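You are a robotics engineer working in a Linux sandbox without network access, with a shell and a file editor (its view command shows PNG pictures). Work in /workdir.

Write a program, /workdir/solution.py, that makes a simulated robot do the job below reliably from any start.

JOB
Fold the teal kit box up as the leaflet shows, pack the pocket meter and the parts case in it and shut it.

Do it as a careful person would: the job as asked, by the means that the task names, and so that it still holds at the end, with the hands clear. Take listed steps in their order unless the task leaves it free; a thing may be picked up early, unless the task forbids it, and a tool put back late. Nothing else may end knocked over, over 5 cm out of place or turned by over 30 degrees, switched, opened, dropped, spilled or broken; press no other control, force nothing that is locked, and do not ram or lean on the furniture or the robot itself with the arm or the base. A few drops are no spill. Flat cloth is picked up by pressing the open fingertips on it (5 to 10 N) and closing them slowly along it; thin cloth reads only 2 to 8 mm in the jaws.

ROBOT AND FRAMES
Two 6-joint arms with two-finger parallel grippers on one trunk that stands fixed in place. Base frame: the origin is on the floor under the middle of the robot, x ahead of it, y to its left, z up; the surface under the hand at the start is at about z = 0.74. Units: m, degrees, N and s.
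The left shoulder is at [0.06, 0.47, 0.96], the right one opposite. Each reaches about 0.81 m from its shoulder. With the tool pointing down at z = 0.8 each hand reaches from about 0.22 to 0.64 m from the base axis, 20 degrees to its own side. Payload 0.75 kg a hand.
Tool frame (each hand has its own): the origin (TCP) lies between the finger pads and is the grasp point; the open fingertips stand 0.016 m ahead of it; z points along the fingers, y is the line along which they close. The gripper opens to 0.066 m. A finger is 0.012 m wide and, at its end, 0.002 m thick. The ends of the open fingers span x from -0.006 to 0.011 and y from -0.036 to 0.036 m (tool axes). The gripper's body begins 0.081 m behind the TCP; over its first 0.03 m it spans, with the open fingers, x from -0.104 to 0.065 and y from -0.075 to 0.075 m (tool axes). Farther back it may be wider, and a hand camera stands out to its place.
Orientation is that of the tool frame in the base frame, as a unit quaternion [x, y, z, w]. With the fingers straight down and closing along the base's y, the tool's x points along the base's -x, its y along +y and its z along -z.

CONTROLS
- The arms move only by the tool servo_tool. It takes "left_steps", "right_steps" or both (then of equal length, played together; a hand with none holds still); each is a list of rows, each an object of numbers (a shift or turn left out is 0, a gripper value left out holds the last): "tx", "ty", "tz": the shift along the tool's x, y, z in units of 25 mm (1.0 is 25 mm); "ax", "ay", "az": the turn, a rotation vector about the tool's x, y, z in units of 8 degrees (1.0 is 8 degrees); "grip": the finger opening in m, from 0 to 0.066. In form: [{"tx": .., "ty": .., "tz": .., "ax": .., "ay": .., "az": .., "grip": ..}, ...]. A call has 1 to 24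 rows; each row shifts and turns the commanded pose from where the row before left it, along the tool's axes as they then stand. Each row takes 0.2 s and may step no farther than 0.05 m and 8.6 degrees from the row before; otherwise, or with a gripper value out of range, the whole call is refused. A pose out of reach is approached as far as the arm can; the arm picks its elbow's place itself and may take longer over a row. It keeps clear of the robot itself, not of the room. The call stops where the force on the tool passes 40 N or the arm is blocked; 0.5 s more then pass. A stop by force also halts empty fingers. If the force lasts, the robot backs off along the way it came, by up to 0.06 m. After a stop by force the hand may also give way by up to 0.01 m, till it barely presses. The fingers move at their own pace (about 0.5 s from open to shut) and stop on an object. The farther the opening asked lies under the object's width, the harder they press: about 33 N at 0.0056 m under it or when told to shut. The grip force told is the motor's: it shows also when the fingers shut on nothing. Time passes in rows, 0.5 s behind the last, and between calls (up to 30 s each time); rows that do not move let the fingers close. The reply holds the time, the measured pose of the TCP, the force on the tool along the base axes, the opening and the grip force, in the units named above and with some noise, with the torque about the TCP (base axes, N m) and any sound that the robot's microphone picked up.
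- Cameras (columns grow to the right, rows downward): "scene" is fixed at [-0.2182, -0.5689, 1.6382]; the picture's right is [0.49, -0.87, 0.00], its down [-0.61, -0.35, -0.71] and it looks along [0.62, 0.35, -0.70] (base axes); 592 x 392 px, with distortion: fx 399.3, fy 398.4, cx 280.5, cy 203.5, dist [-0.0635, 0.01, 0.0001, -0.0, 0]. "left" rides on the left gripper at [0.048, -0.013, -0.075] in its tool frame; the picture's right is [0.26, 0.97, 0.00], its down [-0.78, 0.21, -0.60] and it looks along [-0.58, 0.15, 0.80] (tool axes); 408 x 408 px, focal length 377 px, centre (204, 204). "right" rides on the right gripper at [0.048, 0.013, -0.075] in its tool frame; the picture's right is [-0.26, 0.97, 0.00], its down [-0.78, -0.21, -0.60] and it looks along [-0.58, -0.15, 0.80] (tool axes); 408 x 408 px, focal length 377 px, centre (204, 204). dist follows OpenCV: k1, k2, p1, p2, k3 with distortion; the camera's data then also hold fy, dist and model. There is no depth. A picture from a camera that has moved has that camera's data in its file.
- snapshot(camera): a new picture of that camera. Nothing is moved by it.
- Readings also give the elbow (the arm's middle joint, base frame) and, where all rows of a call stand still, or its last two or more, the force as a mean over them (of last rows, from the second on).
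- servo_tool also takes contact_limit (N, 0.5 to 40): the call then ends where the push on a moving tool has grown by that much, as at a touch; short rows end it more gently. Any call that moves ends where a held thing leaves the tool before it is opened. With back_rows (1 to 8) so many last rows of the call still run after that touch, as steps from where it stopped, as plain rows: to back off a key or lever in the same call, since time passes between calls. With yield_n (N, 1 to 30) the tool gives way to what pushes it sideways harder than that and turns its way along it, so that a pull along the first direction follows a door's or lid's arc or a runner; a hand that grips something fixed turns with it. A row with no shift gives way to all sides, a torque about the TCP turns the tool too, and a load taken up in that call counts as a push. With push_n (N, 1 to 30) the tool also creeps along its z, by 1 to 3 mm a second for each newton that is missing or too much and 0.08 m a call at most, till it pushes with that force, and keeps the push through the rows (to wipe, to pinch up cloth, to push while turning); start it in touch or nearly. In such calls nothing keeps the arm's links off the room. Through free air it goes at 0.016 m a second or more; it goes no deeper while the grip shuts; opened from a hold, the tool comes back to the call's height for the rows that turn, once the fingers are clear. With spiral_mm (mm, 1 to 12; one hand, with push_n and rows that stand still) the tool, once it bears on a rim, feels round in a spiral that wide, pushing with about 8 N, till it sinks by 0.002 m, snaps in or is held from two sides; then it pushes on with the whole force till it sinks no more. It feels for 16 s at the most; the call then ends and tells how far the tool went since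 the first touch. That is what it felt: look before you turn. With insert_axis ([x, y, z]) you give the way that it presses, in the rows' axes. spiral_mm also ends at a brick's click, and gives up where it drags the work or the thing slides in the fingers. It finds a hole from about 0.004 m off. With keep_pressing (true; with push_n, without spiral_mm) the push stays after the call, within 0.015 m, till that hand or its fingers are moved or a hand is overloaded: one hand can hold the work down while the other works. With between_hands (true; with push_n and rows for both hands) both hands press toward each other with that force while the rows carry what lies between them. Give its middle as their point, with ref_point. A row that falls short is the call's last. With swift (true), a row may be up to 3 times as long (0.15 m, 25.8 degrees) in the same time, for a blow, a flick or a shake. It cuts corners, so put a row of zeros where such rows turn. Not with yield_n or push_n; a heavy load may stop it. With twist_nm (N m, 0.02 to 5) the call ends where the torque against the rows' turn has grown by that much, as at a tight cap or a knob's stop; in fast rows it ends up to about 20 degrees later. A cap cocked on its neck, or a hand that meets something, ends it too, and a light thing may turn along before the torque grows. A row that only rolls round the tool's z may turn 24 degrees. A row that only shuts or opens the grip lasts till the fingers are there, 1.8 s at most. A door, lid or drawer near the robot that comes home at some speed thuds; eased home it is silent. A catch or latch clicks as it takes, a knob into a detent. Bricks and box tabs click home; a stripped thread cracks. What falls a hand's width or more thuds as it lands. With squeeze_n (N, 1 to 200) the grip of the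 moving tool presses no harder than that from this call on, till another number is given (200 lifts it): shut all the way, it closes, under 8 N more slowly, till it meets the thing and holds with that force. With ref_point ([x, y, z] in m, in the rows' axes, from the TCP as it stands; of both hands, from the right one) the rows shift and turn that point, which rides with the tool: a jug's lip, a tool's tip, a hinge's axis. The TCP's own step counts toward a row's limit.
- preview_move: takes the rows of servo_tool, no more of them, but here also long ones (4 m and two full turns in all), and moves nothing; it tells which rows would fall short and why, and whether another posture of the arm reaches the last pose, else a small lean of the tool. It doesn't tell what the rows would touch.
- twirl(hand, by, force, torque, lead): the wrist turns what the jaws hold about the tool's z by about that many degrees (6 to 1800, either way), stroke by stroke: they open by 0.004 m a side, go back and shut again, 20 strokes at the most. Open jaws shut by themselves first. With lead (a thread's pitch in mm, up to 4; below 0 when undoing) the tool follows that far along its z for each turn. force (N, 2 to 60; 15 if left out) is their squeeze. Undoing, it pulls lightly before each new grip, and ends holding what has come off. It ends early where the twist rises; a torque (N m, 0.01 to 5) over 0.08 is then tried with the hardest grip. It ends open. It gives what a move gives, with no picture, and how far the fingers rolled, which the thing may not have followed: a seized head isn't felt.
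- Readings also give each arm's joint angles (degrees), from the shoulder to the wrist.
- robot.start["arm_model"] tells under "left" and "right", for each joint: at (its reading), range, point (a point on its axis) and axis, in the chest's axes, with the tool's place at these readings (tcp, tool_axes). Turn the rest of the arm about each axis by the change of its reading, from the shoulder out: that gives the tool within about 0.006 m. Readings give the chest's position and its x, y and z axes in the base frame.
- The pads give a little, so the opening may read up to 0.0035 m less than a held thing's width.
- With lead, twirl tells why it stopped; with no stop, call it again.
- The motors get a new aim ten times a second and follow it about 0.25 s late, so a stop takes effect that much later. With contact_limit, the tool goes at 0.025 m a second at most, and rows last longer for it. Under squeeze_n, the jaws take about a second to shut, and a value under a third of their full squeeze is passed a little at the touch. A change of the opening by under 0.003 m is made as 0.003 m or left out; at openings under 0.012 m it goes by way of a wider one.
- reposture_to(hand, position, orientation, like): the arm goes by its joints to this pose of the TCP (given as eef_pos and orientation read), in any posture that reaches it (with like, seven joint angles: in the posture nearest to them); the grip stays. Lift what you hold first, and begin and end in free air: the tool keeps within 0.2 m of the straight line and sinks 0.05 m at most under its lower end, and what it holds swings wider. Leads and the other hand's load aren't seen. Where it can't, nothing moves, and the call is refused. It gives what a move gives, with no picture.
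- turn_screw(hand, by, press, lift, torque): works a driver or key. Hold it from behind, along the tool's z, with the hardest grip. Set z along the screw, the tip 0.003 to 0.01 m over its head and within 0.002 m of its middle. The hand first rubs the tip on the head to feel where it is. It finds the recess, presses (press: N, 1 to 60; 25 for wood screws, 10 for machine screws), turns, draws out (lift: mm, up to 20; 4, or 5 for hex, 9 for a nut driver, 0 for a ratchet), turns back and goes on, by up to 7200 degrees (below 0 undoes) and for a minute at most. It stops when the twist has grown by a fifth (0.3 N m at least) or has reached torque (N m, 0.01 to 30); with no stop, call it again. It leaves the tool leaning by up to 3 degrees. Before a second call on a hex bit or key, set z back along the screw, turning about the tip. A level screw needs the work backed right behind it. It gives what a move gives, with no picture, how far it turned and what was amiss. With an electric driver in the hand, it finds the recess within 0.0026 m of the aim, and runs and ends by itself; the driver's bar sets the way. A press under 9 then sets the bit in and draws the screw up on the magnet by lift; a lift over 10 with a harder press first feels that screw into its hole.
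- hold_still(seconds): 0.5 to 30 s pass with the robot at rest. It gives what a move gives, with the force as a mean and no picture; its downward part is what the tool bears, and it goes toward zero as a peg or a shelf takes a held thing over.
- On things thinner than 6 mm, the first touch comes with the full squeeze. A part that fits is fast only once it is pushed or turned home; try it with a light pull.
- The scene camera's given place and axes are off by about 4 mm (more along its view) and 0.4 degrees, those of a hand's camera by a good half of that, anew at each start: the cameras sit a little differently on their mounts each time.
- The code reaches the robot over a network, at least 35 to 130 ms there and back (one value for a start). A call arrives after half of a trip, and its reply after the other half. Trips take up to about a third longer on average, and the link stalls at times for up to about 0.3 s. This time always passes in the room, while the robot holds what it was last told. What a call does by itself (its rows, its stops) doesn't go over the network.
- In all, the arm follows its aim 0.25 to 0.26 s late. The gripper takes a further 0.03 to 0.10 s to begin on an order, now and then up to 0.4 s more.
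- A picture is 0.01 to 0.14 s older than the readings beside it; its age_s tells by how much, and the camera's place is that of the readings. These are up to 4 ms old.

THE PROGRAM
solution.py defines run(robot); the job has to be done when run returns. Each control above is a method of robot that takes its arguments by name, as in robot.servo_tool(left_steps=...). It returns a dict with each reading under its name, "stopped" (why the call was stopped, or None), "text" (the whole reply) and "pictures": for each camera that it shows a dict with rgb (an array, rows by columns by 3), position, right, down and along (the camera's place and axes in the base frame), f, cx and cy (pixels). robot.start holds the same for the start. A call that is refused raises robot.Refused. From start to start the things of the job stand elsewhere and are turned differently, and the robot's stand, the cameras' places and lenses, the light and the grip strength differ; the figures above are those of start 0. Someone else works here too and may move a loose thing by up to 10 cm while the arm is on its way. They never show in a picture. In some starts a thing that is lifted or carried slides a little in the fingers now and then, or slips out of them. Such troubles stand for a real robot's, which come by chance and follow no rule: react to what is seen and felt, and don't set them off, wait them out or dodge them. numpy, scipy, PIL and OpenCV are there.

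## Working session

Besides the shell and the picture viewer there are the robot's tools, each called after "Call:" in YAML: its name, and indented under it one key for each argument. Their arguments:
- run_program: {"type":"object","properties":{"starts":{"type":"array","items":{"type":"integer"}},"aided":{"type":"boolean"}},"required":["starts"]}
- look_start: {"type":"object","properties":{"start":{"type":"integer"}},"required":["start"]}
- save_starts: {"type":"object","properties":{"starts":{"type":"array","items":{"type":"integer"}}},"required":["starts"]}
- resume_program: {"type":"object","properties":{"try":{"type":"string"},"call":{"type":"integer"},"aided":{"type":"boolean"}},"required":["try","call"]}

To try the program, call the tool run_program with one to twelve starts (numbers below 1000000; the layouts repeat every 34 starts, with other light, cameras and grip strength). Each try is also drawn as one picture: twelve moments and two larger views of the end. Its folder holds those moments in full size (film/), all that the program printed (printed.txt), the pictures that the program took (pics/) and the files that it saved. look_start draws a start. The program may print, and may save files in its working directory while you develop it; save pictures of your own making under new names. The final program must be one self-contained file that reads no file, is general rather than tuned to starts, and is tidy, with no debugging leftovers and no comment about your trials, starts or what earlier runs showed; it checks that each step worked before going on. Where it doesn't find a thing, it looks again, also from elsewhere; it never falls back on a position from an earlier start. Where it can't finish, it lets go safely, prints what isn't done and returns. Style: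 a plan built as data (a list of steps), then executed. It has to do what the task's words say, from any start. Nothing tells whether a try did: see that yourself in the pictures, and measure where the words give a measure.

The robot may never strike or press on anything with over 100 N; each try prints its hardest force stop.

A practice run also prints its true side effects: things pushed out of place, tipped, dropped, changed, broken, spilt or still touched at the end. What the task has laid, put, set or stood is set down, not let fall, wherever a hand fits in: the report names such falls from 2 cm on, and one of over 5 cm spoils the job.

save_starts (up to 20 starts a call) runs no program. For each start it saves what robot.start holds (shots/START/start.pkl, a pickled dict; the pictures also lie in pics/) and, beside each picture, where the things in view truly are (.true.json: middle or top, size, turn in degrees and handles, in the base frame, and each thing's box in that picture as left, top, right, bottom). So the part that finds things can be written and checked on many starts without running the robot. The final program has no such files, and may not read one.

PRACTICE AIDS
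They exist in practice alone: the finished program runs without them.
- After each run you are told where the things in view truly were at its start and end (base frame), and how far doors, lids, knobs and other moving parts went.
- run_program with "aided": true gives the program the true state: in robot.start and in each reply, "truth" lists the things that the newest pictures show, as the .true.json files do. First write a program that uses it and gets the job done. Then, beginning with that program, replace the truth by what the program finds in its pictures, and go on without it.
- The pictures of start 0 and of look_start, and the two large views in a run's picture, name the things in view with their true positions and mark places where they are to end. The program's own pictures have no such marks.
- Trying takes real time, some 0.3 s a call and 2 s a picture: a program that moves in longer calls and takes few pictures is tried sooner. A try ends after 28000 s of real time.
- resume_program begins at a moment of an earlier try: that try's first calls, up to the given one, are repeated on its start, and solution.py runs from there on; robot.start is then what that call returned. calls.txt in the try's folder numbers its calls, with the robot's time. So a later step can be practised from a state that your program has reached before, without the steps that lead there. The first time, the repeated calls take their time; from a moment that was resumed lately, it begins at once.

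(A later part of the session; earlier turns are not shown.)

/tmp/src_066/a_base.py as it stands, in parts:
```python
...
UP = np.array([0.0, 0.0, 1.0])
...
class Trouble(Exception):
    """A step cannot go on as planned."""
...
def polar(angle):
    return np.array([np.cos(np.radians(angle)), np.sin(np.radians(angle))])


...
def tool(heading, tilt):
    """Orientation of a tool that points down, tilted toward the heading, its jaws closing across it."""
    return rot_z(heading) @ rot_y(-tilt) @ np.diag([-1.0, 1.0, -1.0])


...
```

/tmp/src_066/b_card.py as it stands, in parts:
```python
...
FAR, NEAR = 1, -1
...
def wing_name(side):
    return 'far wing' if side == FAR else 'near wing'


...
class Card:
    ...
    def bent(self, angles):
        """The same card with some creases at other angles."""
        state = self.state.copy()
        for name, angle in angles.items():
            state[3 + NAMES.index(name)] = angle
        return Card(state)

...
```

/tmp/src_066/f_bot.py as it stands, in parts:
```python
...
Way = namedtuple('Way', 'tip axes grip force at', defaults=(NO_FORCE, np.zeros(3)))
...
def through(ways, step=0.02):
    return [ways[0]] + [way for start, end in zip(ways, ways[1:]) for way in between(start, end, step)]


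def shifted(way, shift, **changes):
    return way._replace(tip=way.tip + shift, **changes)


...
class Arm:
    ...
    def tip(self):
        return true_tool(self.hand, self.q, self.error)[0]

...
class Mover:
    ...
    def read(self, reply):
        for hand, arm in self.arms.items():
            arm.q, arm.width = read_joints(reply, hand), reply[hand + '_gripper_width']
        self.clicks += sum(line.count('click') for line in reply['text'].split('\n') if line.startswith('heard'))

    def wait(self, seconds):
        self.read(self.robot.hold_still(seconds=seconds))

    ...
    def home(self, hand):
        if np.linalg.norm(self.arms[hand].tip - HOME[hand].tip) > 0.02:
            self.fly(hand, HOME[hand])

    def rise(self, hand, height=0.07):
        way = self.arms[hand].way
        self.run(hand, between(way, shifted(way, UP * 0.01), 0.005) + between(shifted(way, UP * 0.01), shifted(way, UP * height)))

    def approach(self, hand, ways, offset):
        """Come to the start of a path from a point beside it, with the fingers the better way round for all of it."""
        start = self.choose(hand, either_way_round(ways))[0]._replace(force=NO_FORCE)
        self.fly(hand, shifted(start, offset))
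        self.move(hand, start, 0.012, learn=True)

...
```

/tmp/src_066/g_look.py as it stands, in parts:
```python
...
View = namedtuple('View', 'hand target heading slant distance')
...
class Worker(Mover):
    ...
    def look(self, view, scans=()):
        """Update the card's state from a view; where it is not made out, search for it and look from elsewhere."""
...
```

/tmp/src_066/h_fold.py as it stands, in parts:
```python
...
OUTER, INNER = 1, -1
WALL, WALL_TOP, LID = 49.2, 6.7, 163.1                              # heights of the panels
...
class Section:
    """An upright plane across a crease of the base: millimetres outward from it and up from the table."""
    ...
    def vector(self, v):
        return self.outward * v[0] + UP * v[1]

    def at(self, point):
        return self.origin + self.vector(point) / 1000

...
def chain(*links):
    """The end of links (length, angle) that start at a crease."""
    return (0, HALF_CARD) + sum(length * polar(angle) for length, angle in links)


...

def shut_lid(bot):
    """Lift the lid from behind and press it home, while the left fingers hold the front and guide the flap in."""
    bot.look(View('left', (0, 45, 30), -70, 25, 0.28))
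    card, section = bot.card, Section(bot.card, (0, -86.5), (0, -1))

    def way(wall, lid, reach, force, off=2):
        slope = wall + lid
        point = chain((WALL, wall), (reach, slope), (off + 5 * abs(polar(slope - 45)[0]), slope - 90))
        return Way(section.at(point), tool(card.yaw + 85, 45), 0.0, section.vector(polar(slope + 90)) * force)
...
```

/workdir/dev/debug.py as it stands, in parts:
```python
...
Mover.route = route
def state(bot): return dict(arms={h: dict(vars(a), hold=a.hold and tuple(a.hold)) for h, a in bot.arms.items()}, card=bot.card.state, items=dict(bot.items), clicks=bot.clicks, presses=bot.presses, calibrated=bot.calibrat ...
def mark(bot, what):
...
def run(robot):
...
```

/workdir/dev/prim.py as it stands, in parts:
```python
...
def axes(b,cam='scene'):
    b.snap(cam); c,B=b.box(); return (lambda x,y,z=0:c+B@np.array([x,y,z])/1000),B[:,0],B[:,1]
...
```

```bash
cd /workdir; for k in 16 17 42 44; do echo == $k; awk '/^28 /{f=1} f' runs/066_start$k/verb.txt | grep -v "home/fly\|view/fly\|press_on/\|approach/fly" | sed -e 's/q \[[^]]*\]//' -e 's/[fn]s=[0-9/?]* *//g' -e 's/[fn][fb]e=\(8[89]\|9[012]\)[0-9/?]* *//g' | cut -c1-180 ; done
```

```text
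== 16
28 #370 1040s shut the lid
   look #372 0.88 pose [370 13] -0.2 err [4.4 -1.2] -0.2 fw=88 wt=92/90 iw=90 bw=6/7 lid=11/8 fl=78/81 fwg=90/88 nwg=87 
   act #372
   look #375 0.98 pose [370 10] -0.2 err [3.9 -3.6] -0.2 fw=89 wt=92/90 iw=90 bw=6? lid=11/8 fl=78/81 fwg=90/88 nwg=87 
#378 1058s pin/press_on l tip [-1.2 77.0 50.7] err [-1.2 -0.6 -2.8] F [1 -1 14] w0.0  | [0.366 0.017 0.   ] fw=89 wt=90 iw=89 bw=7 fl=81 nwg=88 
#380 1066s approach/move r tip [5.7 -334.1 13.0] err [5.7 -1.7 0.8] F [-8 -1 6] w0.0  | [0.366 0.018 0.   ] fw=89 wt=90 iw=89 lid=8 fl=81 fwg=88 nwg=88 
#383 1079s act/shut_lid r tip [-1.0 6.8 59.8] err [-1.0 -5.0 -9.8] F [-7 -13 6] w0.0  | [ 0.372  0.122 -3.   ] fw=89 wt=90 iw=89 bw=75 lid=16 fwg=88 nwg=88 
#383 1079s act/shut_lid l tip [-3.5 83.8 44.3] err [-3.5 6.1 -9.2] F [4 -3 6] w0.0  | [ 0.372  0.122 -3.   ] fw=89 wt=90 iw=89 bw=75 lid=16 fwg=88 nwg=88 
#384 1080s act/shut_lid l tip [1.2 120.1 98.3] err [1.2 0.1 -1.7] F [11 -9 -6] w0.0  | [ 0.374  0.137 -4.   ] fw=89 wt=90 iw=89 bw=62 lid=14 fwg=88 nwg=88 
#385 1082s act/shut_lid r tip [-1.8 18.8 42.1] err [-1.8 -6.7 -14.1] F [-6 -9 6] w0.0  | [ 0.374  0.146 -4.   ] fw=89 wt=90 iw=89 bw=61 lid=14 fwg=88 nwg=88 
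#387 1095s shut_lid/rise r tip [0.8 23.7 152.0] err [0.8 -1.8 -4.2] F [-1 -0 -8] w0.0  | [ 0.375  0.159 -4.   ] fw=89 wt=90 iw=89 bw=67 lid=16 fl=81 fwg=88 nwg=88 
   poor track #390 0.15
   poor track #391 0.51
   look #393 0.87 pose [379 158] -3.8 err [4.2 -1.4] 0.2 fw=89 wt=92 iw=90 bw=37? lid=13/11 fl=89/81 fwg=90/88 nwg=90/88 
   act #393
   look #396 0.96 pose [378 157] -4.1 err [3.4 -2.5] -0.1 fw=89 wt=92 iw=90 bw=37 lid=13/11 fl=89/81 fwg=90? nwg=90/88 
#399 1125s pin/press_on l tip [-0.2 76.2 55.2] err [-0.2 -1.5 1.7] F [-6 3 25] w0.0  | [ 0.376  0.159 -4.   ] fw=90 wt=92 iw=87 bw=38 lid=11 fwg=88 nwg=88 
#401 1130s approach/move r tip [1.7 -294.6 122.1] err [1.7 -0.3 0.5] F [3 -0 5] w0.0  | [ 0.376  0.159 -4.   ] fw=89 wt=93 iw=87 lid=11 fl=81 fwg=88 nwg=88 
#404 1143s act/shut_lid r tip [1.7 8.2 73.3] err [1.7 -3.6 3.7] F [-11 -24 12] w0.0  | [ 0.378  0.162 -4.   ] fw=89 wt=93 iw=86 bw=91 lid=78 fl=112 fwg=88 nwg=88 nbe=94
#404 1143s act/shut_lid l tip [1.5 80.7 55.0] err [1.5 3.0 1.5] F [-2 2 16] w0.0  | [ 0.378  0.162 -4.   ] fw=89 wt=93 iw=86 bw=91 lid=78 fl=112 fwg=88 nwg=88 nbe=94
#405 1145s act/shut_lid l tip [-1.9 119.6 99.5] err [-1.9 -0.4 -0.5] F [1 -1 -9] w0.0  | [ 0.378  0.163 -4.   ] fw=89 wt=93 iw=86 bw=90 lid=79 fl=96 fwg=88 nwg=88 
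#406 1147s act/shut_lid r tip [-2.5 22.5 51.9] err [-2.5 -3.0 -4.3] F [-9 -20 10] w0.0  | [ 0.377  0.163 -4.   ] fw=89 wt=93 iw=86 bw=90 lid=92 fl=88 fwg=88 nwg=88 
#408 1159s shut_lid/rise r tip [-1.8 24.4 157.4] err [-1.8 -1.1 1.1] F [0 -0 -7] w0.0  | [ 0.377  0.163 -4.   ] fw=89 wt=93 iw=86 bw=88 lid=94 fl=86 fwg=88 nwg=88 
   look #411 0.96 pose [382 164] -3.7 err [5.4 1.4] 0.3 fw=91 wt=92/93 iw=90/86 bw=87 lid=90/94 fl=90/86 fwg=90/88 nwg=90/88 
   !! The box is folded, packed and shut.
end #412 1171s real 1480s cpu 86s
== 17
28 #375 1043s shut the lid
   look #377 0.89 pose [370 20] -2.3 err [3.3 -4.1] 0.7 fw=88 wt=92/89 iw=90 bw=9? lid=10? fl=79/81 fwg=89? nwg=87/88 
   act #377
   look #380 0.98 pose [368 20] -2.0 err [0.6 -4.3] 1.0 fw=89 wt=92/89 iw=90 bw=9? lid=10 fl=79/81 fwg=89/88 nwg=87/88 
#383 1062s pin/press_on l tip [-1.5 78.7 54.4] err [-1.5 1.0 0.9] F [-5 2 18] w0.0  | [ 0.367  0.024 -3.   ] fw=90 wt=89 iw=90 bw=8 lid=11 fl=81 nwg=88 
#385 1068s approach/move r tip [1.5 -332.0 23.1] err [1.5 -0.4 0.5] F [-8 -1 9] w0.0  | [ 0.367  0.024 -3.   ] fw=89 wt=90 iw=90 lid=11 fl=81 fwg=88 nwg=88 
#388 1081s act/shut_lid r tip [3.5 8.3 76.7] err [3.5 -3.6 7.1] F [-13 -28 17] w0.0  | [ 0.373  0.042 -2.   ] fw=90 wt=93 iw=86 bw=91 lid=73 fl=116 fwg=88 nwg=88 
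#388 1081s act/shut_lid l tip [1.3 90.8 46.0] err [1.3 13.2 -7.5] F [3 6 7] w0.0  | [ 0.373  0.042 -2.   ] fw=90 wt=93 iw=86 bw=91 lid=73 fl=116 fwg=88 nwg=88 
   !! shut the lid: the flap has not gone in behind the front
#389 1083s perform/withdraw r tip [-3.0 -10.9 119.1] err [-4.3 2.1 1.4] F [0 2 -8] w15.0  | [ 0.369  0.04  -2.   ] fw=89 wt=93 iw=86 bw=80 lid=54 fl=82 fwg=88 nwg=88 
#390 1086s perform/withdraw l tip [-4.6 101.7 109.0] err [-0.9 0.7 -1.0] F [-2 1 -10] w15.0  | [ 0.369  0.041 -2.   ] fw=89 wt=93 iw=86 bw=79 lid=54 fl=82 fwg=88 nwg=88 
   look #394 0.85 pose [369 41] -3.8 err [2.9 -2.3] 0.2 fw=89 wt=92/93 iw=90/86 bw=42? lid=40/36 fl=80/81 fwg=89? nwg=87 
   act #394
   look #397 0.98 pose [367 40] -3.2 err [1.4 -3.3] 0.8 fw=89 wt=92 iw=90/86 bw=42? lid=40/36 fl=80/81 fwg=89/88 nwg=87 
#400 1112s pin/press_on l tip [-0.8 77.7 54.2] err [-0.8 1.0 0.7] F [-1 0 17] w0.0  | [ 0.367  0.042 -4.   ] fw=89 wt=93 iw=86 bw=44 lid=36 fwg=88 nwg=88 
#403 1121s approach/move r tip [-1.2 -216.9 133.0] err [-1.2 0.1 0.6] F [3 -0 6] w0.0  | [ 0.366  0.043 -4.   ] fw=89 wt=93 iw=86 bw=44 lid=36 fl=81 fwg=88 nwg=88 
#406 1133s act/shut_lid r tip [1.6 8.5 73.5] err [1.6 -3.3 3.9] F [-9 -23 16] w0.0  | [ 0.368  0.046 -3.   ] fw=89 wt=94 iw=86 bw=91 lid=78 fl=112 fwg=88 nwg=88 
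#406 1133s act/shut_lid l tip [0.8 81.0 54.1] err [0.8 4.3 0.6] F [3 -1 12] w0.0  | [ 0.368  0.046 -3.   ] fw=89 wt=94 iw=86 bw=91 lid=78 fl=112 fwg=88 nwg=88 
#407 1134s act/shut_lid l tip [2.6 121.3 100.6] err [2.6 1.3 0.6] F [10 -7 -7] w0.0  | [ 0.368  0.046 -3.   ] fw=89 wt=94 iw=86 bw=90 lid=79 fl=96 fwg=88 nwg=88 
#408 1136s act/shut_lid r tip [-2.3 23.7 53.5] err [-2.3 -1.8 -2.8] F [-8 -11 10] w0.0  | [ 0.368  0.047 -3.   ] fw=89 wt=94 iw=86 bw=90 lid=92 fl=88 fwg=88 nwg=88 
#410 1149s shut_lid/rise r tip [-5.1 25.1 155.8] err [-5.1 -0.4 -0.5] F [-2 -1 -9] w0.0  | [ 0.368  0.047 -3.   ] fw=89 wt=94 iw=86 bw=87 lid=92 fl=88 fwg=88 nwg=88 
   look #413 0.94 pose [370 46] -3.1 err [2.3 -1.5] -0.1 fw=90 wt=92/94 iw=90/86 bw=87? lid=90? fl=90/88 fwg=90? nwg=90? 
   !! The box is folded, packed and shut.
end #414 1161s real 1474s cpu 83s
== 42
28 #414 1106s shut the lid
   look #416 0.92 pose [372 26] -0.5 err [4.1 -4.4] -0.5 fw=88 wt=92/89 iw=90 bw=8? lid=7/5 fl=79/81 fwg=89? nwg=86 
   act #416
   look #419 0.99 pose [371 24] -0.5 err [3.2 -6.2] -0.5 fw=89 wt=92/89 iw=90 bw=8? lid=7/5 fl=79/81 fwg=89/87 nwg=86 
#422 1124s pin/press_on l tip [-0.9 77.0 55.1] err [-0.9 -0.7 1.6] F [-1 0 20] w0.0  | [0.368 0.03  0.   ] fw=90 wt=89 iw=90 bw=9 fl=81 nwg=87 
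#424 1131s approach/move r tip [0.1 -332.6 11.9] err [0.1 -0.5 0.5] F [-8 -2 7] w0.0  | [0.367 0.031 0.   ] fw=89 wt=90 iw=89 lid=5 fl=81 fwg=87 nwg=87 
#427 1144s act/shut_lid r tip [8.3 8.9 78.1] err [8.3 -2.9 8.6] F [-11 -24 20] w0.0  | [0.374 0.063 0.   ] fw=89 wt=91 iw=88 bw=91 lid=67 fl=122 fwg=88 nwg=87 
#427 1144s act/shut_lid l tip [1.0 95.0 40.6] err [1.0 17.3 -12.9] F [4 10 2] w0.0  | [0.374 0.063 0.   ] fw=89 wt=91 iw=88 bw=91 lid=67 fl=122 fwg=88 nwg=87 
   !! shut the lid: the flap has not gone in behind the front
#428 1146s perform/withdraw r tip [6.5 -11.9 116.8] err [0.6 0.5 -2.3] F [-0 0 -8] w14.8  | [0.368 0.059 0.   ] fw=89 wt=91 iw=88 bw=80 lid=49 fl=81 fwg=87 nwg=87 
#429 1149s perform/withdraw l tip [-6.2 101.4 110.8] err [-0.9 -0.8 0.8] F [-1 -1 -9] w14.8  | [0.368 0.059 0.   ] fw=89 wt=91 iw=88 bw=80 lid=49 fl=81 fwg=87 nwg=87 
   poor track #433 0.77
   poor track #434 0.75
   look #436 0.82 pose [373 62] -2.0 err [6.6 0.8] -1.0 fw=91/89 wt=92 iw=90/88 bw=41/44 lid=35/32 fl=80 fwg=89? nwg=87 
   act #436
   look #439 0.99 pose [370 55] -1.9 err [4.1 -5.8] -0.9 fw=90 wt=92 iw=90/88 bw=41/44 lid=35/32 fl=80 fwg=89? nwg=87 
#442 1187s pin/press_on l tip [-0.6 77.4 54.8] err [-0.6 0.7 1.3] F [-3 1 22] w0.0  | [ 0.366  0.06  -2.   ] fw=90 wt=91 iw=88 bw=44 lid=32 fl=81 nwg=87 
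#445 1197s approach/move r tip [-2.1 -228.9 129.3] err [-2.1 0.2 -1.1] F [3 -2 5] w0.0  | [ 0.366  0.061 -2.   ] fw=89 wt=91 iw=88 bw=44 lid=32 fl=81 nwg=87 
#448 1208s act/shut_lid r tip [1.7 8.8 68.9] err [1.7 -3.0 -0.6] F [-9 -16 11] w0.0  | [ 0.368  0.062 -1.   ] fw=89 wt=92 iw=88 bw=91 lid=80 fl=110 nwg=88 
#448 1208s act/shut_lid l tip [1.0 79.9 55.0] err [1.0 3.2 1.5] F [-0 1 15] w0.0  | [ 0.368  0.062 -1.   ] fw=89 wt=92 iw=88 bw=91 lid=80 fl=110 nwg=88 
#449 1210s act/shut_lid l tip [1.1 119.7 100.5] err [1.1 -0.3 0.5] F [11 -6 -8] w0.0  | [ 0.368  0.062 -1.   ] fw=89 wt=92 iw=88 bw=90 lid=81 fl=96 nwg=88 
#450 1211s act/shut_lid r tip [-0.5 22.9 50.4] err [-0.5 -2.6 -5.8] F [-7 -12 8] w0.0  | [ 0.367  0.063 -1.   ] fw=89 wt=92 iw=88 bw=90 lid=92 fl=88 nwg=88 
#452 1224s shut_lid/rise r tip [-0.1 24.9 155.0] err [-0.1 -0.6 -1.2] F [-0 1 -8] w0.0  | [ 0.367  0.063 -1.   ] fw=89 wt=92 iw=88 bw=90 lid=92 fl=88 nwg=88 
   look #455 0.99 pose [372 60] -1.2 err [5.4 -3.2] -0.2 fw=90 wt=92 iw=90/88 bw=90 lid=90/92 fl=90/88 fwg=90? nwg=90/88 
   !! The box is folded, packed and shut.
end #456 1236s real 1535s cpu 90s
== 44
28 #404 1142s shut the lid
   look #406 0.91 pose [369 20] -3.2 err [-1.0 -3.4] -0.2 fw=89 wt=92/90 iw=90 bw=8 lid=7/5 fl=78/81 fwg=88? nwg=87 
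   act #406
   look #409 0.98 pose [368 19] -3.1 err [-1.9 -3.7] -0.1 fw=89 wt=92/90 iw=90 bw=8? lid=7/5 fl=78/81 fwg=88/86 nwg=87 nbe=93/91
#412 1162s pin/press_on l tip [-1.7 77.7 54.2] err [-1.7 0.1 0.7] F [-0 1 21] w0.0  | [ 0.37   0.023 -3.   ] fw=90 wt=90 iw=89 bw=9 fl=81 nwg=88 
#414 1169s approach/move r tip [2.5 -332.8 9.5] err [2.5 -0.5 1.1] F [-8 -2 8] w0.0  | [ 0.37   0.023 -3.   ] fw=89 wt=90 iw=89 lid=5 fl=81 fwg=86 nwg=88 
#417 1182s act/shut_lid r tip [-0.8 10.4 65.9] err [-0.8 -1.4 -3.7] F [-7 -13 7] w0.0  | [ 0.371  0.025 -3.   ] fw=89 wt=91 iw=88 bw=88 lid=87 fl=101 fwg=88 nwg=88 
#417 1182s act/shut_lid l tip [0.9 82.6 54.3] err [0.9 4.9 0.8] F [-0 1 14] w0.0  | [ 0.371  0.025 -3.   ] fw=89 wt=91 iw=88 bw=88 lid=87 fl=101 fwg=88 nwg=88 
#418 1184s act/shut_lid l tip [1.8 120.6 100.2] err [1.8 0.6 0.2] F [10 -8 -7] w0.0  | [ 0.371  0.025 -3.   ] fw=89 wt=91 iw=88 bw=87 lid=88 fl=90 fwg=88 nwg=88 
#419 1186s act/shut_lid r tip [-2.5 24.4 53.1] err [-2.5 -1.1 -3.1] F [-7 -11 10] w0.0  | [ 0.371  0.025 -3.   ] fw=89 wt=91 iw=88 bw=90 lid=92 fl=88 fwg=88 nwg=88 
#421 1198s shut_lid/rise r tip [-2.5 25.9 157.1] err [-2.5 0.4 0.9] F [-3 -0 -8] w0.0  | [ 0.371  0.025 -3.   ] fw=89 wt=91 iw=88 bw=87 lid=91 fl=88 fwg=88 nwg=88 
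   look #424 0.97 pose [370 23] -2.9 err [-1.4 -1.8] 0.1 fw=91/89 wt=92 iw=90/88 bw=87 lid=92 fl=90/88 fwg=90? nwg=90/88 nbe=93/89
   !! The box is folded, packed and shut.
end #425 1210s real 1495s cpu 90s
```

```bash
cd /workdir; python3 - <<'P'
exec(open('/workdir/dev/ed.py').read())
s=open('/workdir/src/h_fold.py').read()
i=s.index('def shut_lid(bot):')
new='''def clamp_front(bot):
    """Hold the top of the front between leaning fingers, of which the inner one is a ramp for the flap."""
    clamp = Section(bot.card, (0, 86.5), (0, 1)).way((-11.5, 46), 28, 14.5, finger=INNER)
    bot.home('right')
    bot.approach('left', [clamp._replace(grip=0.036)], UP * 0.05)
    bot.run('left', [clamp._replace(grip=grip / 1000) for grip in (30, 24, 18, 13, 13, 13)])
    bot.arms['left'].hold, bot.arms['left'].pressing = 'front', 3


def shut_lid(bot):
    """Lift the lid from behind and press it home, while the left fingers hold the front and guide the flap in."""
    bot.look(View('left', (0, 45, 30), -70, 25, 0.28))
    card, section = bot.card, Section(bot.card, (0, -86.5), (0, -1))

    def way(wall, lid, reach, force, off=2):
        slope = wall + lid
        point = chain((WALL, wall), (reach, slope), (off + 5 * abs(polar(slope - 45)[0]), slope - 90))
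        return Way(section.at(point), tool(card.yaw + 85, 45), 0.0, section.vector(polar(slope + 90)) * force)

    def stroke(*keys):
        return [way(*key) for start, end in zip(keys, keys[1:]) for key in np.linspace(start, end, 7)[1:]]

    # Keys: back wall, lid, where the fingers are on the lid, their force.
    # A lid that has been bent before is pushed low down, or its wings would run into the back ears.
    lid, slope = card['lid'], card['back wall'] + card['lid']
    if lid < 32:
        keys = np.array([(36, 22, 152, 1), (58, 33, 150, 1), (75, 30, 100, 1.5), (90, 25, 50, 3), (90, 43, 56, 3.5), (90, 55, 98, 2.5)])
    else:
        keys = np.array([(80 - lid, lid, 110, 1), (103 - lid, lid, 40, 2), (70, lid + 2, 8, 4), (90, lid + 4, 8, 7),
                         (90, lid + 6, 35, 4), (90, lid + 13, 95, 2.5)])
    first = (card['back wall'], lid, np.interp(slope, keys[:, :2].sum(1), keys[:, 2]), 0)
    tucked = (90, 82, 105, 4)
    lift = stroke(first, *keys[(keys[:, :2].sum(1) > slope + 8) & (keys[:, 1] < 66)], (90, 70, 102, 3), tucked)
    under = way(*first, 35)
    outside = shifted(under, section.outward * 0.04)
    clamp_front(bot)
    bot.approach('right', [outside] + lift, section.outward * 0.02 + UP * 0.1)
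    bot.run('right', through([outside, under, way(*first, 12)], 0.012) + lift, 0.3)
    bot.card = card.bent({'back wall': 50, 'lid': 44})
    if abs(bot.arms['right'].tip[2] - lift[-1].tip[2]) > 0.006:
        raise Trouble('the flap has not gone in behind the front')
    clamp, bot.arms['left'].hold = bot.arms['left'].way, None
    bot.run('left', [shifted(clamp, clamp.axes[:, 1] * 0, grip=0.017)] * 2
            + [shifted(clamp, clamp.axes[:, 2] * -d / 1000 + card.y * out / 1000, grip=0.017) for d, out in ((5, 0), (10, 0), (16, 1), (28, 6), (45, 14), (60, 24))])
    bot.run('right', stroke(tucked, (90, 90, 112, 6)))
    bot.wait(30)
    bot.card = card.bent({'back wall': 90, 'lid': 90, 'flap': 90, wing_name(FAR): 90, wing_name(NEAR): 90})
    bot.rise('right', 0.1)


'''
open('/workdir/src/h_fold.py','w').write(s[:i]+new)
P
sed -i 's/hold=a.hold and tuple(a.hold)/hold=a.hold and tuple(a.hold)/' dev/debug.py; echo "dict(hook=1)" > dev/opt.txt; ./mk; tail -c 300 src/g_look.py; head -c 200 src/i_pack.py; cat mk
```

```text
1884 solution.py
, name), item_blobs(picture, name)
                if pose is not None:
                    self.items[name] = pose
                    return
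                if not blobs:
                    break
                place = blobs[0][0][:2]
        raise Trouble(f'the {name} is nowhere to be seen')


# ---------------------------------------------------------------- handling the items

GRIP_HEIGHT = 0.0055
LANE = np.mgrid[0.27:0.441:0.017, -0.53:0.421:0.019].reshape(2, -1).T       # where the hand#!/bin/bash
# mk [clean]: build solution.py, with the debug layer unless clean
cd /workdir; cat src/[a-j]_*.py > solution.py
[ "$1" = clean ] || cat dev/debug.py >> solution.py
python3 -c "import ast;ast.parse(open('solution.py').read())"; wc -l solution.py
```

Call:
resume_program:
  try: "060_start13"
  call: 382
  aided: true

```text
start 13: the program ran to its end; ended at 1145 s after 37 calls; force stops 0; side effects: none; picture: runs/067_start13/film.png
truly, at the start (base frame, m): teal kit box middle [0.476, 0.069, 0.741], turned 176.0 degrees; pocket meter middle [0.58, 0.393, 0.748], turned -68.0 degrees; teal kit box inside top [0.476, 0.067, 0.743], turned 176.0 degrees; parts case middle [0.472, -0.355, 0.748], turned -158.0 degrees; teal kit box right front ear middle [0.374, 0.189, 0.741], turned to -0.0 degrees (shut 90.0, open 0.0); teal kit box right lid wing middle [0.358, -0.143, 0.741], turned to 0.0 degrees (shut 90.0, open 0.0); teal kit box right side middle [0.365, 0.077, 0.741], turned to 0.0 degrees (shut 90.0, open 0.0); teal kit box right back ear middle [0.357, -0.033, 0.741], turned to 0.0 degrees (shut 90.0, open 0.0); teal kit box front wall middle [0.485, 0.18, 0.741], turned to -0.0 degrees (shut 90.0, open 0.0); teal kit box wall top middle [0.487, 0.207, 0.741], turned to -0.0 degrees (shut 90.0, open 0.0); teal kit box inner wall middle [0.489, 0.235, 0.741],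 turned to 0.0 degrees (shut 90.0, open 0.0); teal kit box lid middle [0.459, -0.148, 0.741], turned to 0.0 degrees (shut 90.0, open 0.0); teal kit box back wall middle [0.467, -0.042, 0.741], turned to -0.0 degrees (shut 90.0, open 0.0); teal kit box lid flap middle [0.451, -0.249, 0.741], turned to 0.0 degrees (shut 90.0, open 0.0); teal kit box left front ear middle [0.595, 0.172, 0.741], turned to -0.0 degrees (shut 90.0, open 0.0); teal kit box left lid wing middle [0.56, -0.159, 0.741], turned to 0.0 degrees (shut 90.0, open 0.0)
truly, at the end (base frame, m): teal kit box middle [0.365, 0.028, 0.741], turned 179.0 degrees; pocket meter middle [0.368, 0.056, 0.751], turned -91.0 degrees; teal kit box inside top [0.365, 0.027, 0.743], turned 179.0 degrees; parts case middle [0.365, -0.013, 0.751], turned -91.0 degrees; teal kit box wall top middle [0.367, 0.112, 0.791], turned to 90.0 degrees (shut 90.0, open 0.0); teal kit box front wall middle [0.367, 0.115, 0.766], turned to 89.4 degrees (shut 90.0, open 0.0); teal kit box inner wall middle [0.367, 0.108, 0.766], turned to 89.2 degrees (shut 90.0, open 0.0); teal kit box lid flap middle [0.366, 0.105, 0.764], turned to 87.7 degrees (shut 90.0, open 0.0); teal kit box lid middle [0.365, 0.023, 0.787], turned to 92.5 degrees (shut 90.0, open 0.0); teal kit box right lid wing middle [0.282, 0.027, 0.768], turned to 87.9 degrees (shut 90.0, open 0.0); teal kit box right side middle [0.278, 0.03, 0.766], turned to 89.5 degrees (shut 90.0, open 0.0); teal kit box left lid wing middle [0.448, 0.024, 0.768], turned to 87.9 degrees (shut 90.0, open 0.0); teal kit box left side middle [0.452, 0.027, 0.766], turned to 89.5 degrees (shut 90.0, open 0.0); teal kit box back wall middle [0.363, -0.058, 0.766], turned to 89.9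 degrees (shut 90.0, open 0.0); teal kit box right back ear middle [0.304, -0.053, 0.766], turned to 90.5 degrees (shut 90.0, open 0.0); teal kit box left back ear middle [0.423, -0.056, 0.766], turned to 89.6 degrees (shut 90.0, open 0.0)
truly, parts that move: teal kit box right front ear turns from 90 (shut) to 0 (open) degrees: -0 at the start, -0 to -0 on the way, -0 at the end; teal kit box right lid wing turns from 90 (shut) to 0 (open) degrees: 0 at the start, 0 to 87.9 on the way, 87.9 at the end; teal kit box right side turns from 90 (shut) to 0 (open) degrees: 0 at the start, 0 to 89.5 on the way, 89.5 at the end; teal kit box right back ear turns from 90 (shut) to 0 (open) degrees: 0 at the start, 0 to 91.3 on the way, 90.5 at the end; teal kit box front wall turns from 90 (shut) to 0 (open) degrees: -0 at the start, -0 to 89.4 on the way, 89.4 at the end; teal kit box wall top turns from 90 (shut) to 0 (open) degrees: -0 at the start, -0 to 90 on the way, 90 at the end; teal kit box inner wall turns from 90 (shut) to 0 (open) degrees: 0 at the start, 0 to 89.3 on the way, 89.2 at the end; teal kit box lid turns from 90 (shut) to 0 (open) degrees: 0 at the start, 0 to 92.5 on the way, 92.5 at the end
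```

```bash
cd /workdir; ./v | tail -44 | cut -c1-165
```

```text
   look #387 0.99 pose [364 21] -1.3 err [-0.1 -4.8] -0.3 fw=90 wt=91 iw=90 bw=46 lid=43 fl=81 fwg=88? nwg=87 
#388 1076s approach/fly l tip [0.9 82.7 91.7] err [0.9 1.3 -0.9] F [-9 8 3] w36.0  | [ 0.364  0.026 -1.   ] fw=89 wt=90 iw=89 bw=48 lid=41 fl=81 nwg=88 
#389 1078s move/_split l tip [-1.3 80.3 41.9] err [-1.3 -1.1 -0.7] F [3 -2 6] w36.0  | [ 0.364  0.026 -1.   ] fw=89 wt=90 iw=89 bw=48 lid=41 fl=81 nwg=88 
#390 1080s clamp_front/_split l tip [-0.4 81.8 39.6] err [-0.4 0.4 -3.0] F [-6 5 -0] w14.1  | [ 0.364  0.025 -1.   ] fw=89 wt=90 iw=89 bw=47 lid=41 fl=81 nwg=88 
#392 1087s approach/fly r tip [1.8 -221.8 219.9] err [1.8 -0.7 0.5] F [-13 -5 -2] w0.0  | [ 0.364  0.024 -2.   ] fw=89 wt=90 iw=89 bw=47 lid=41 fl=81 nwg=88 
#393 1089s move/_split r tip [-1.0 -200.5 120.8] err [-1.0 0.5 1.4] F [3 -0 5] w0.0  | [ 0.364  0.024 -2.   ] fw=89 wt=90 iw=89 bw=47 lid=41 fl=81 nwg=88 
#395 1090s shut_lid/_split r tip [-0.8 -180.5 119.0] err [-0.8 0.6 -0.4] F [-10 -7 4] w0.0  | [ 0.364  0.024 -2.   ] fw=89 wt=90 iw=89 bw=47 lid=41 fl=81 nwg=88 
#395 1090s shut_lid/_split l tip [0.3 79.9 41.1] err [0.3 -1.5 -1.5] F [0 -2 0] w14.1  | [ 0.364  0.024 -2.   ] fw=89 wt=90 iw=89 bw=47 lid=41 fl=81 nwg=88 
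#396 1092s shut_lid/_split r tip [-1.5 -149.1 118.2] err [-1.5 0.5 -1.5] F [-10 -8 4] w0.0  | [ 0.363  0.024 -2.   ] fw=89 wt=90 iw=89 bw=47 lid=41 fl=81 nwg=88 
#396 1092s shut_lid/_split l tip [0.1 80.1 40.9] err [0.1 -1.3 -1.7] F [0 -1 -0] w14.1  | [ 0.363  0.024 -2.   ] fw=89 wt=90 iw=89 bw=47 lid=41 fl=81 nwg=88 
#397 1093s shut_lid/_split r tip [-1.3 -117.0 108.3] err [-1.3 1.7 -0.4] F [-9 -9 4] w0.0  | [ 0.363  0.024 -2.   ] fw=89 wt=90 iw=89 bw=53 lid=41 fl=81 nwg=88 
#397 1093s shut_lid/_split l tip [0.0 80.3 40.7] err [0.0 -1.1 -1.9] F [1 -1 -1] w14.1  | [ 0.363  0.024 -2.   ] fw=89 wt=90 iw=89 bw=53 lid=41 fl=81 nwg=88 
#398 1094s shut_lid/_split r tip [-2.0 -105.9 90.4] err [-2.0 2.7 -0.1] F [-8 -9 4] w0.0  | [ 0.363  0.024 -2.   ] fw=89 wt=90 iw=89 bw=59 lid=44 fl=81 nwg=88 
#398 1094s shut_lid/_split l tip [-0.2 80.5 40.4] err [-0.2 -0.9 -2.2] F [4 -5 0] w14.1  | [ 0.363  0.024 -2.   ] fw=89 wt=90 iw=89 bw=59 lid=44 fl=81 nwg=88 
#400 1095s shut_lid/_split r tip [-2.3 -100.4 74.7] err [-2.3 3.6 -0.2] F [-8 -11 6] w0.0  | [ 0.363  0.024 -2.   ] fw=89 wt=90 iw=89 bw=65 lid=46 fl=81 nwg=88 
#400 1095s shut_lid/_split l tip [-0.4 80.7 40.2] err [-0.4 -0.7 -2.4] F [6 -5 -1] w14.1  | [ 0.363  0.024 -2.   ] fw=89 wt=90 iw=89 bw=65 lid=46 fl=81 nwg=88 
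#401 1096s shut_lid/_split r tip [-1.9 -99.3 61.8] err [-1.9 3.7 0.8] F [-4 -4 7] w0.0  | [ 0.363  0.025 -2.   ] fw=89 wt=90 iw=89 bw=68 lid=52 fl=81 nwg=88 
#401 1096s shut_lid/_split l tip [-0.5 81.0 40.0] err [-0.5 -0.4 -2.6] F [1 1 -0] w14.1  | [ 0.363  0.025 -2.   ] fw=89 wt=90 iw=89 bw=68 lid=52 fl=81 nwg=88 
#402 1097s shut_lid/_split r tip [-2.6 -91.9 59.0] err [-2.6 4.3 1.2] F [-7 -10 9] w0.0  | [ 0.363  0.025 -2.   ] fw=89 wt=90 iw=89 bw=74 lid=58 fl=81 nwg=88 
#402 1097s shut_lid/_split l tip [-0.5 81.4 39.9] err [-0.5 0.0 -2.7] F [1 -1 -0] w14.1  | [ 0.363  0.025 -2.   ] fw=89 wt=90 iw=89 bw=74 lid=58 fl=81 nwg=88 
#403 1098s shut_lid/_split r tip [-2.7 -81.7 59.7] err [-2.7 3.8 1.8] F [-8 -11 9] w0.0  | [ 0.363  0.025 -2.   ] fw=89 wt=90 iw=89 bw=85 lid=56 fl=81 nwg=88 
#403 1098s shut_lid/_split l tip [-0.6 81.5 39.8] err [-0.6 0.1 -2.8] F [1 0 -0] w14.1  | [ 0.363  0.025 -2.   ] fw=89 wt=90 iw=89 bw=85 lid=56 fl=81 nwg=88 
#405 1100s shut_lid/_split r tip [-2.9 -73.7 61.9] err [-2.9 1.8 -1.9] F [-2 -6 -6] w0.0  | [ 0.363  0.026 -2.   ] fw=89 wt=90 iw=89 bw=90 lid=53 fl=81 nwg=88 
#405 1100s shut_lid/_split l tip [-0.2 81.9 39.8] err [-0.2 0.5 -2.8] F [0 1 -0] w13.8  | [ 0.363  0.026 -2.   ] fw=89 wt=90 iw=89 bw=90 lid=53 fl=81 nwg=88 
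#406 1101s shut_lid/_split r tip [-2.3 -63.2 70.2] err [-2.3 2.0 -2.4] F [-1 -3 -8] w0.0  | [ 0.363  0.026 -2.   ] fw=89 wt=90 iw=89 bw=90 lid=53 fl=81 nwg=88 
#406 1101s shut_lid/_split l tip [-0.3 82.0 39.7] err [-0.3 0.6 -2.9] F [4 -1 -0] w13.8  | [ 0.363  0.026 -2.   ] fw=89 wt=90 iw=89 bw=90 lid=53 fl=81 nwg=88 
#407 1102s shut_lid/_split r tip [-1.9 -44.7 82.7] err [-1.9 0.7 -4.5] F [-4 -7 -2] w0.0  | [ 0.363  0.026 -2.   ] fw=89 wt=90 iw=89 bw=90 lid=54 fl=81 nwg=88 
#407 1102s shut_lid/_split l tip [-0.4 81.9 39.8] err [-0.4 0.5 -2.8] F [2 -1 0] w13.8  | [ 0.363  0.026 -2.   ] fw=89 wt=90 iw=89 bw=90 lid=54 fl=81 nwg=88 
#408 1103s shut_lid/_split r tip [-1.4 -18.9 97.7] err [-1.4 0.0 -4.6] F [-9 -14 5] w0.0  | [ 0.363  0.025 -2.   ] fw=89 wt=90 iw=89 bw=90 lid=56 fl=81 nwg=88 
#408 1103s shut_lid/_split l tip [-0.5 81.9 39.7] err [-0.5 0.5 -2.9] F [1 -1 -0] w13.8  | [ 0.363  0.025 -2.   ] fw=89 wt=90 iw=89 bw=90 lid=56 fl=81 nwg=88 
#410 1104s shut_lid/_split r tip [0.9 -2.5 103.0] err [0.9 1.0 1.4] F [-11 -18 11] w0.0  | [ 0.364  0.026 -2.   ] fw=89 wt=90 iw=89 bw=90 lid=58 fl=84 nwg=88 
#410 1104s shut_lid/_split l tip [0.4 83.1 39.5] err [0.4 1.7 -3.1] F [3 2 0] w13.8  | [ 0.364  0.026 -2.   ] fw=89 wt=90 iw=89 bw=90 lid=58 fl=84 nwg=88 
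#411 1105s shut_lid/_split r tip [1.0 4.3 89.1] err [1.0 -0.9 -3.6] F [-7 -14 7] w0.0  | [ 0.365  0.028 -2.   ] fw=89 wt=90 iw=89 bw=90 lid=69 fl=98 nwg=88 
#411 1105s shut_lid/_split l tip [1.6 84.3 39.6] err [1.6 2.9 -3.0] F [3 1 -0] w13.8  | [ 0.365  0.028 -2.   ] fw=89 wt=90 iw=89 bw=90 lid=69 fl=98 nwg=88 
#412 1106s shut_lid/_split r tip [0.4 9.7 77.9] err [0.4 -1.6 -5.5] F [-8 -14 8] w0.0  | [ 0.365  0.027 -2.   ] fw=89 wt=90 iw=89 bw=90 lid=76 fl=102 nwg=88 
#412 1106s shut_lid/_split l tip [1.6 84.3 39.6] err [1.5 2.9 -3.0] F [3 1 0] w13.8  | [ 0.365  0.027 -2.   ] fw=89 wt=90 iw=89 bw=90 lid=76 fl=102 nwg=88 
#413 1108s shut_lid/_split r tip [1.3 14.8 71.6] err [1.3 -0.8 -2.0] F [-6 -13 10] w0.0  | [ 0.365  0.028 -2.   ] fw=89 wt=90 iw=89 bw=90 lid=81 fl=104 nwg=88 
#413 1108s shut_lid/_split l tip [1.6 84.4 39.6] err [1.5 3.0 -3.0] F [3 3 1] w13.8  | [ 0.365  0.028 -2.   ] fw=89 wt=90 iw=89 bw=90 lid=81 fl=104 nwg=88 
#415 1108s shut_lid/_split r tip [1.9 16.3 70.8] err [1.9 -0.5 0.6] F [-11 -19 13] w0.0  | [ 0.366  0.028 -1.   ] fw=89 wt=90 iw=89 bw=90 lid=81 fl=104 nwg=88 
#415 1108s shut_lid/_split l tip [1.7 84.6 39.5] err [1.6 3.2 -3.1] F [3 1 0] w13.8  | [ 0.366  0.028 -1.   ] fw=89 wt=90 iw=89 bw=90 lid=81 fl=104 nwg=88 
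#416 1111s shut_lid/_split l tip [-0.4 134.6 92.5] err [-0.4 1.0 -3.1] F [11 -9 -7] w16.8  | [ 0.365  0.028 -1.   ] fw=89 wt=90 iw=89 bw=90 lid=82 fl=95 nwg=88 
#417 1112s shut_lid/_split r tip [-0.1 24.5 52.5] err [-0.1 -1.0 -3.7] F [-7 -10 12] w0.0  | [ 0.365  0.028 -1.   ] fw=89 wt=90 iw=89 bw=90 lid=92 fl=88 nwg=88 
#419 1145s rise/_split r tip [0.6 25.2 158.4] err [0.6 -0.3 2.1] F [-2 -1 -8] w0.0  | [ 0.365  0.028 -1.   ] fw=89 wt=90 iw=89 bw=90 lid=92 fl=88 nwg=88 
end #419 1145s real 100s cpu 3s
```

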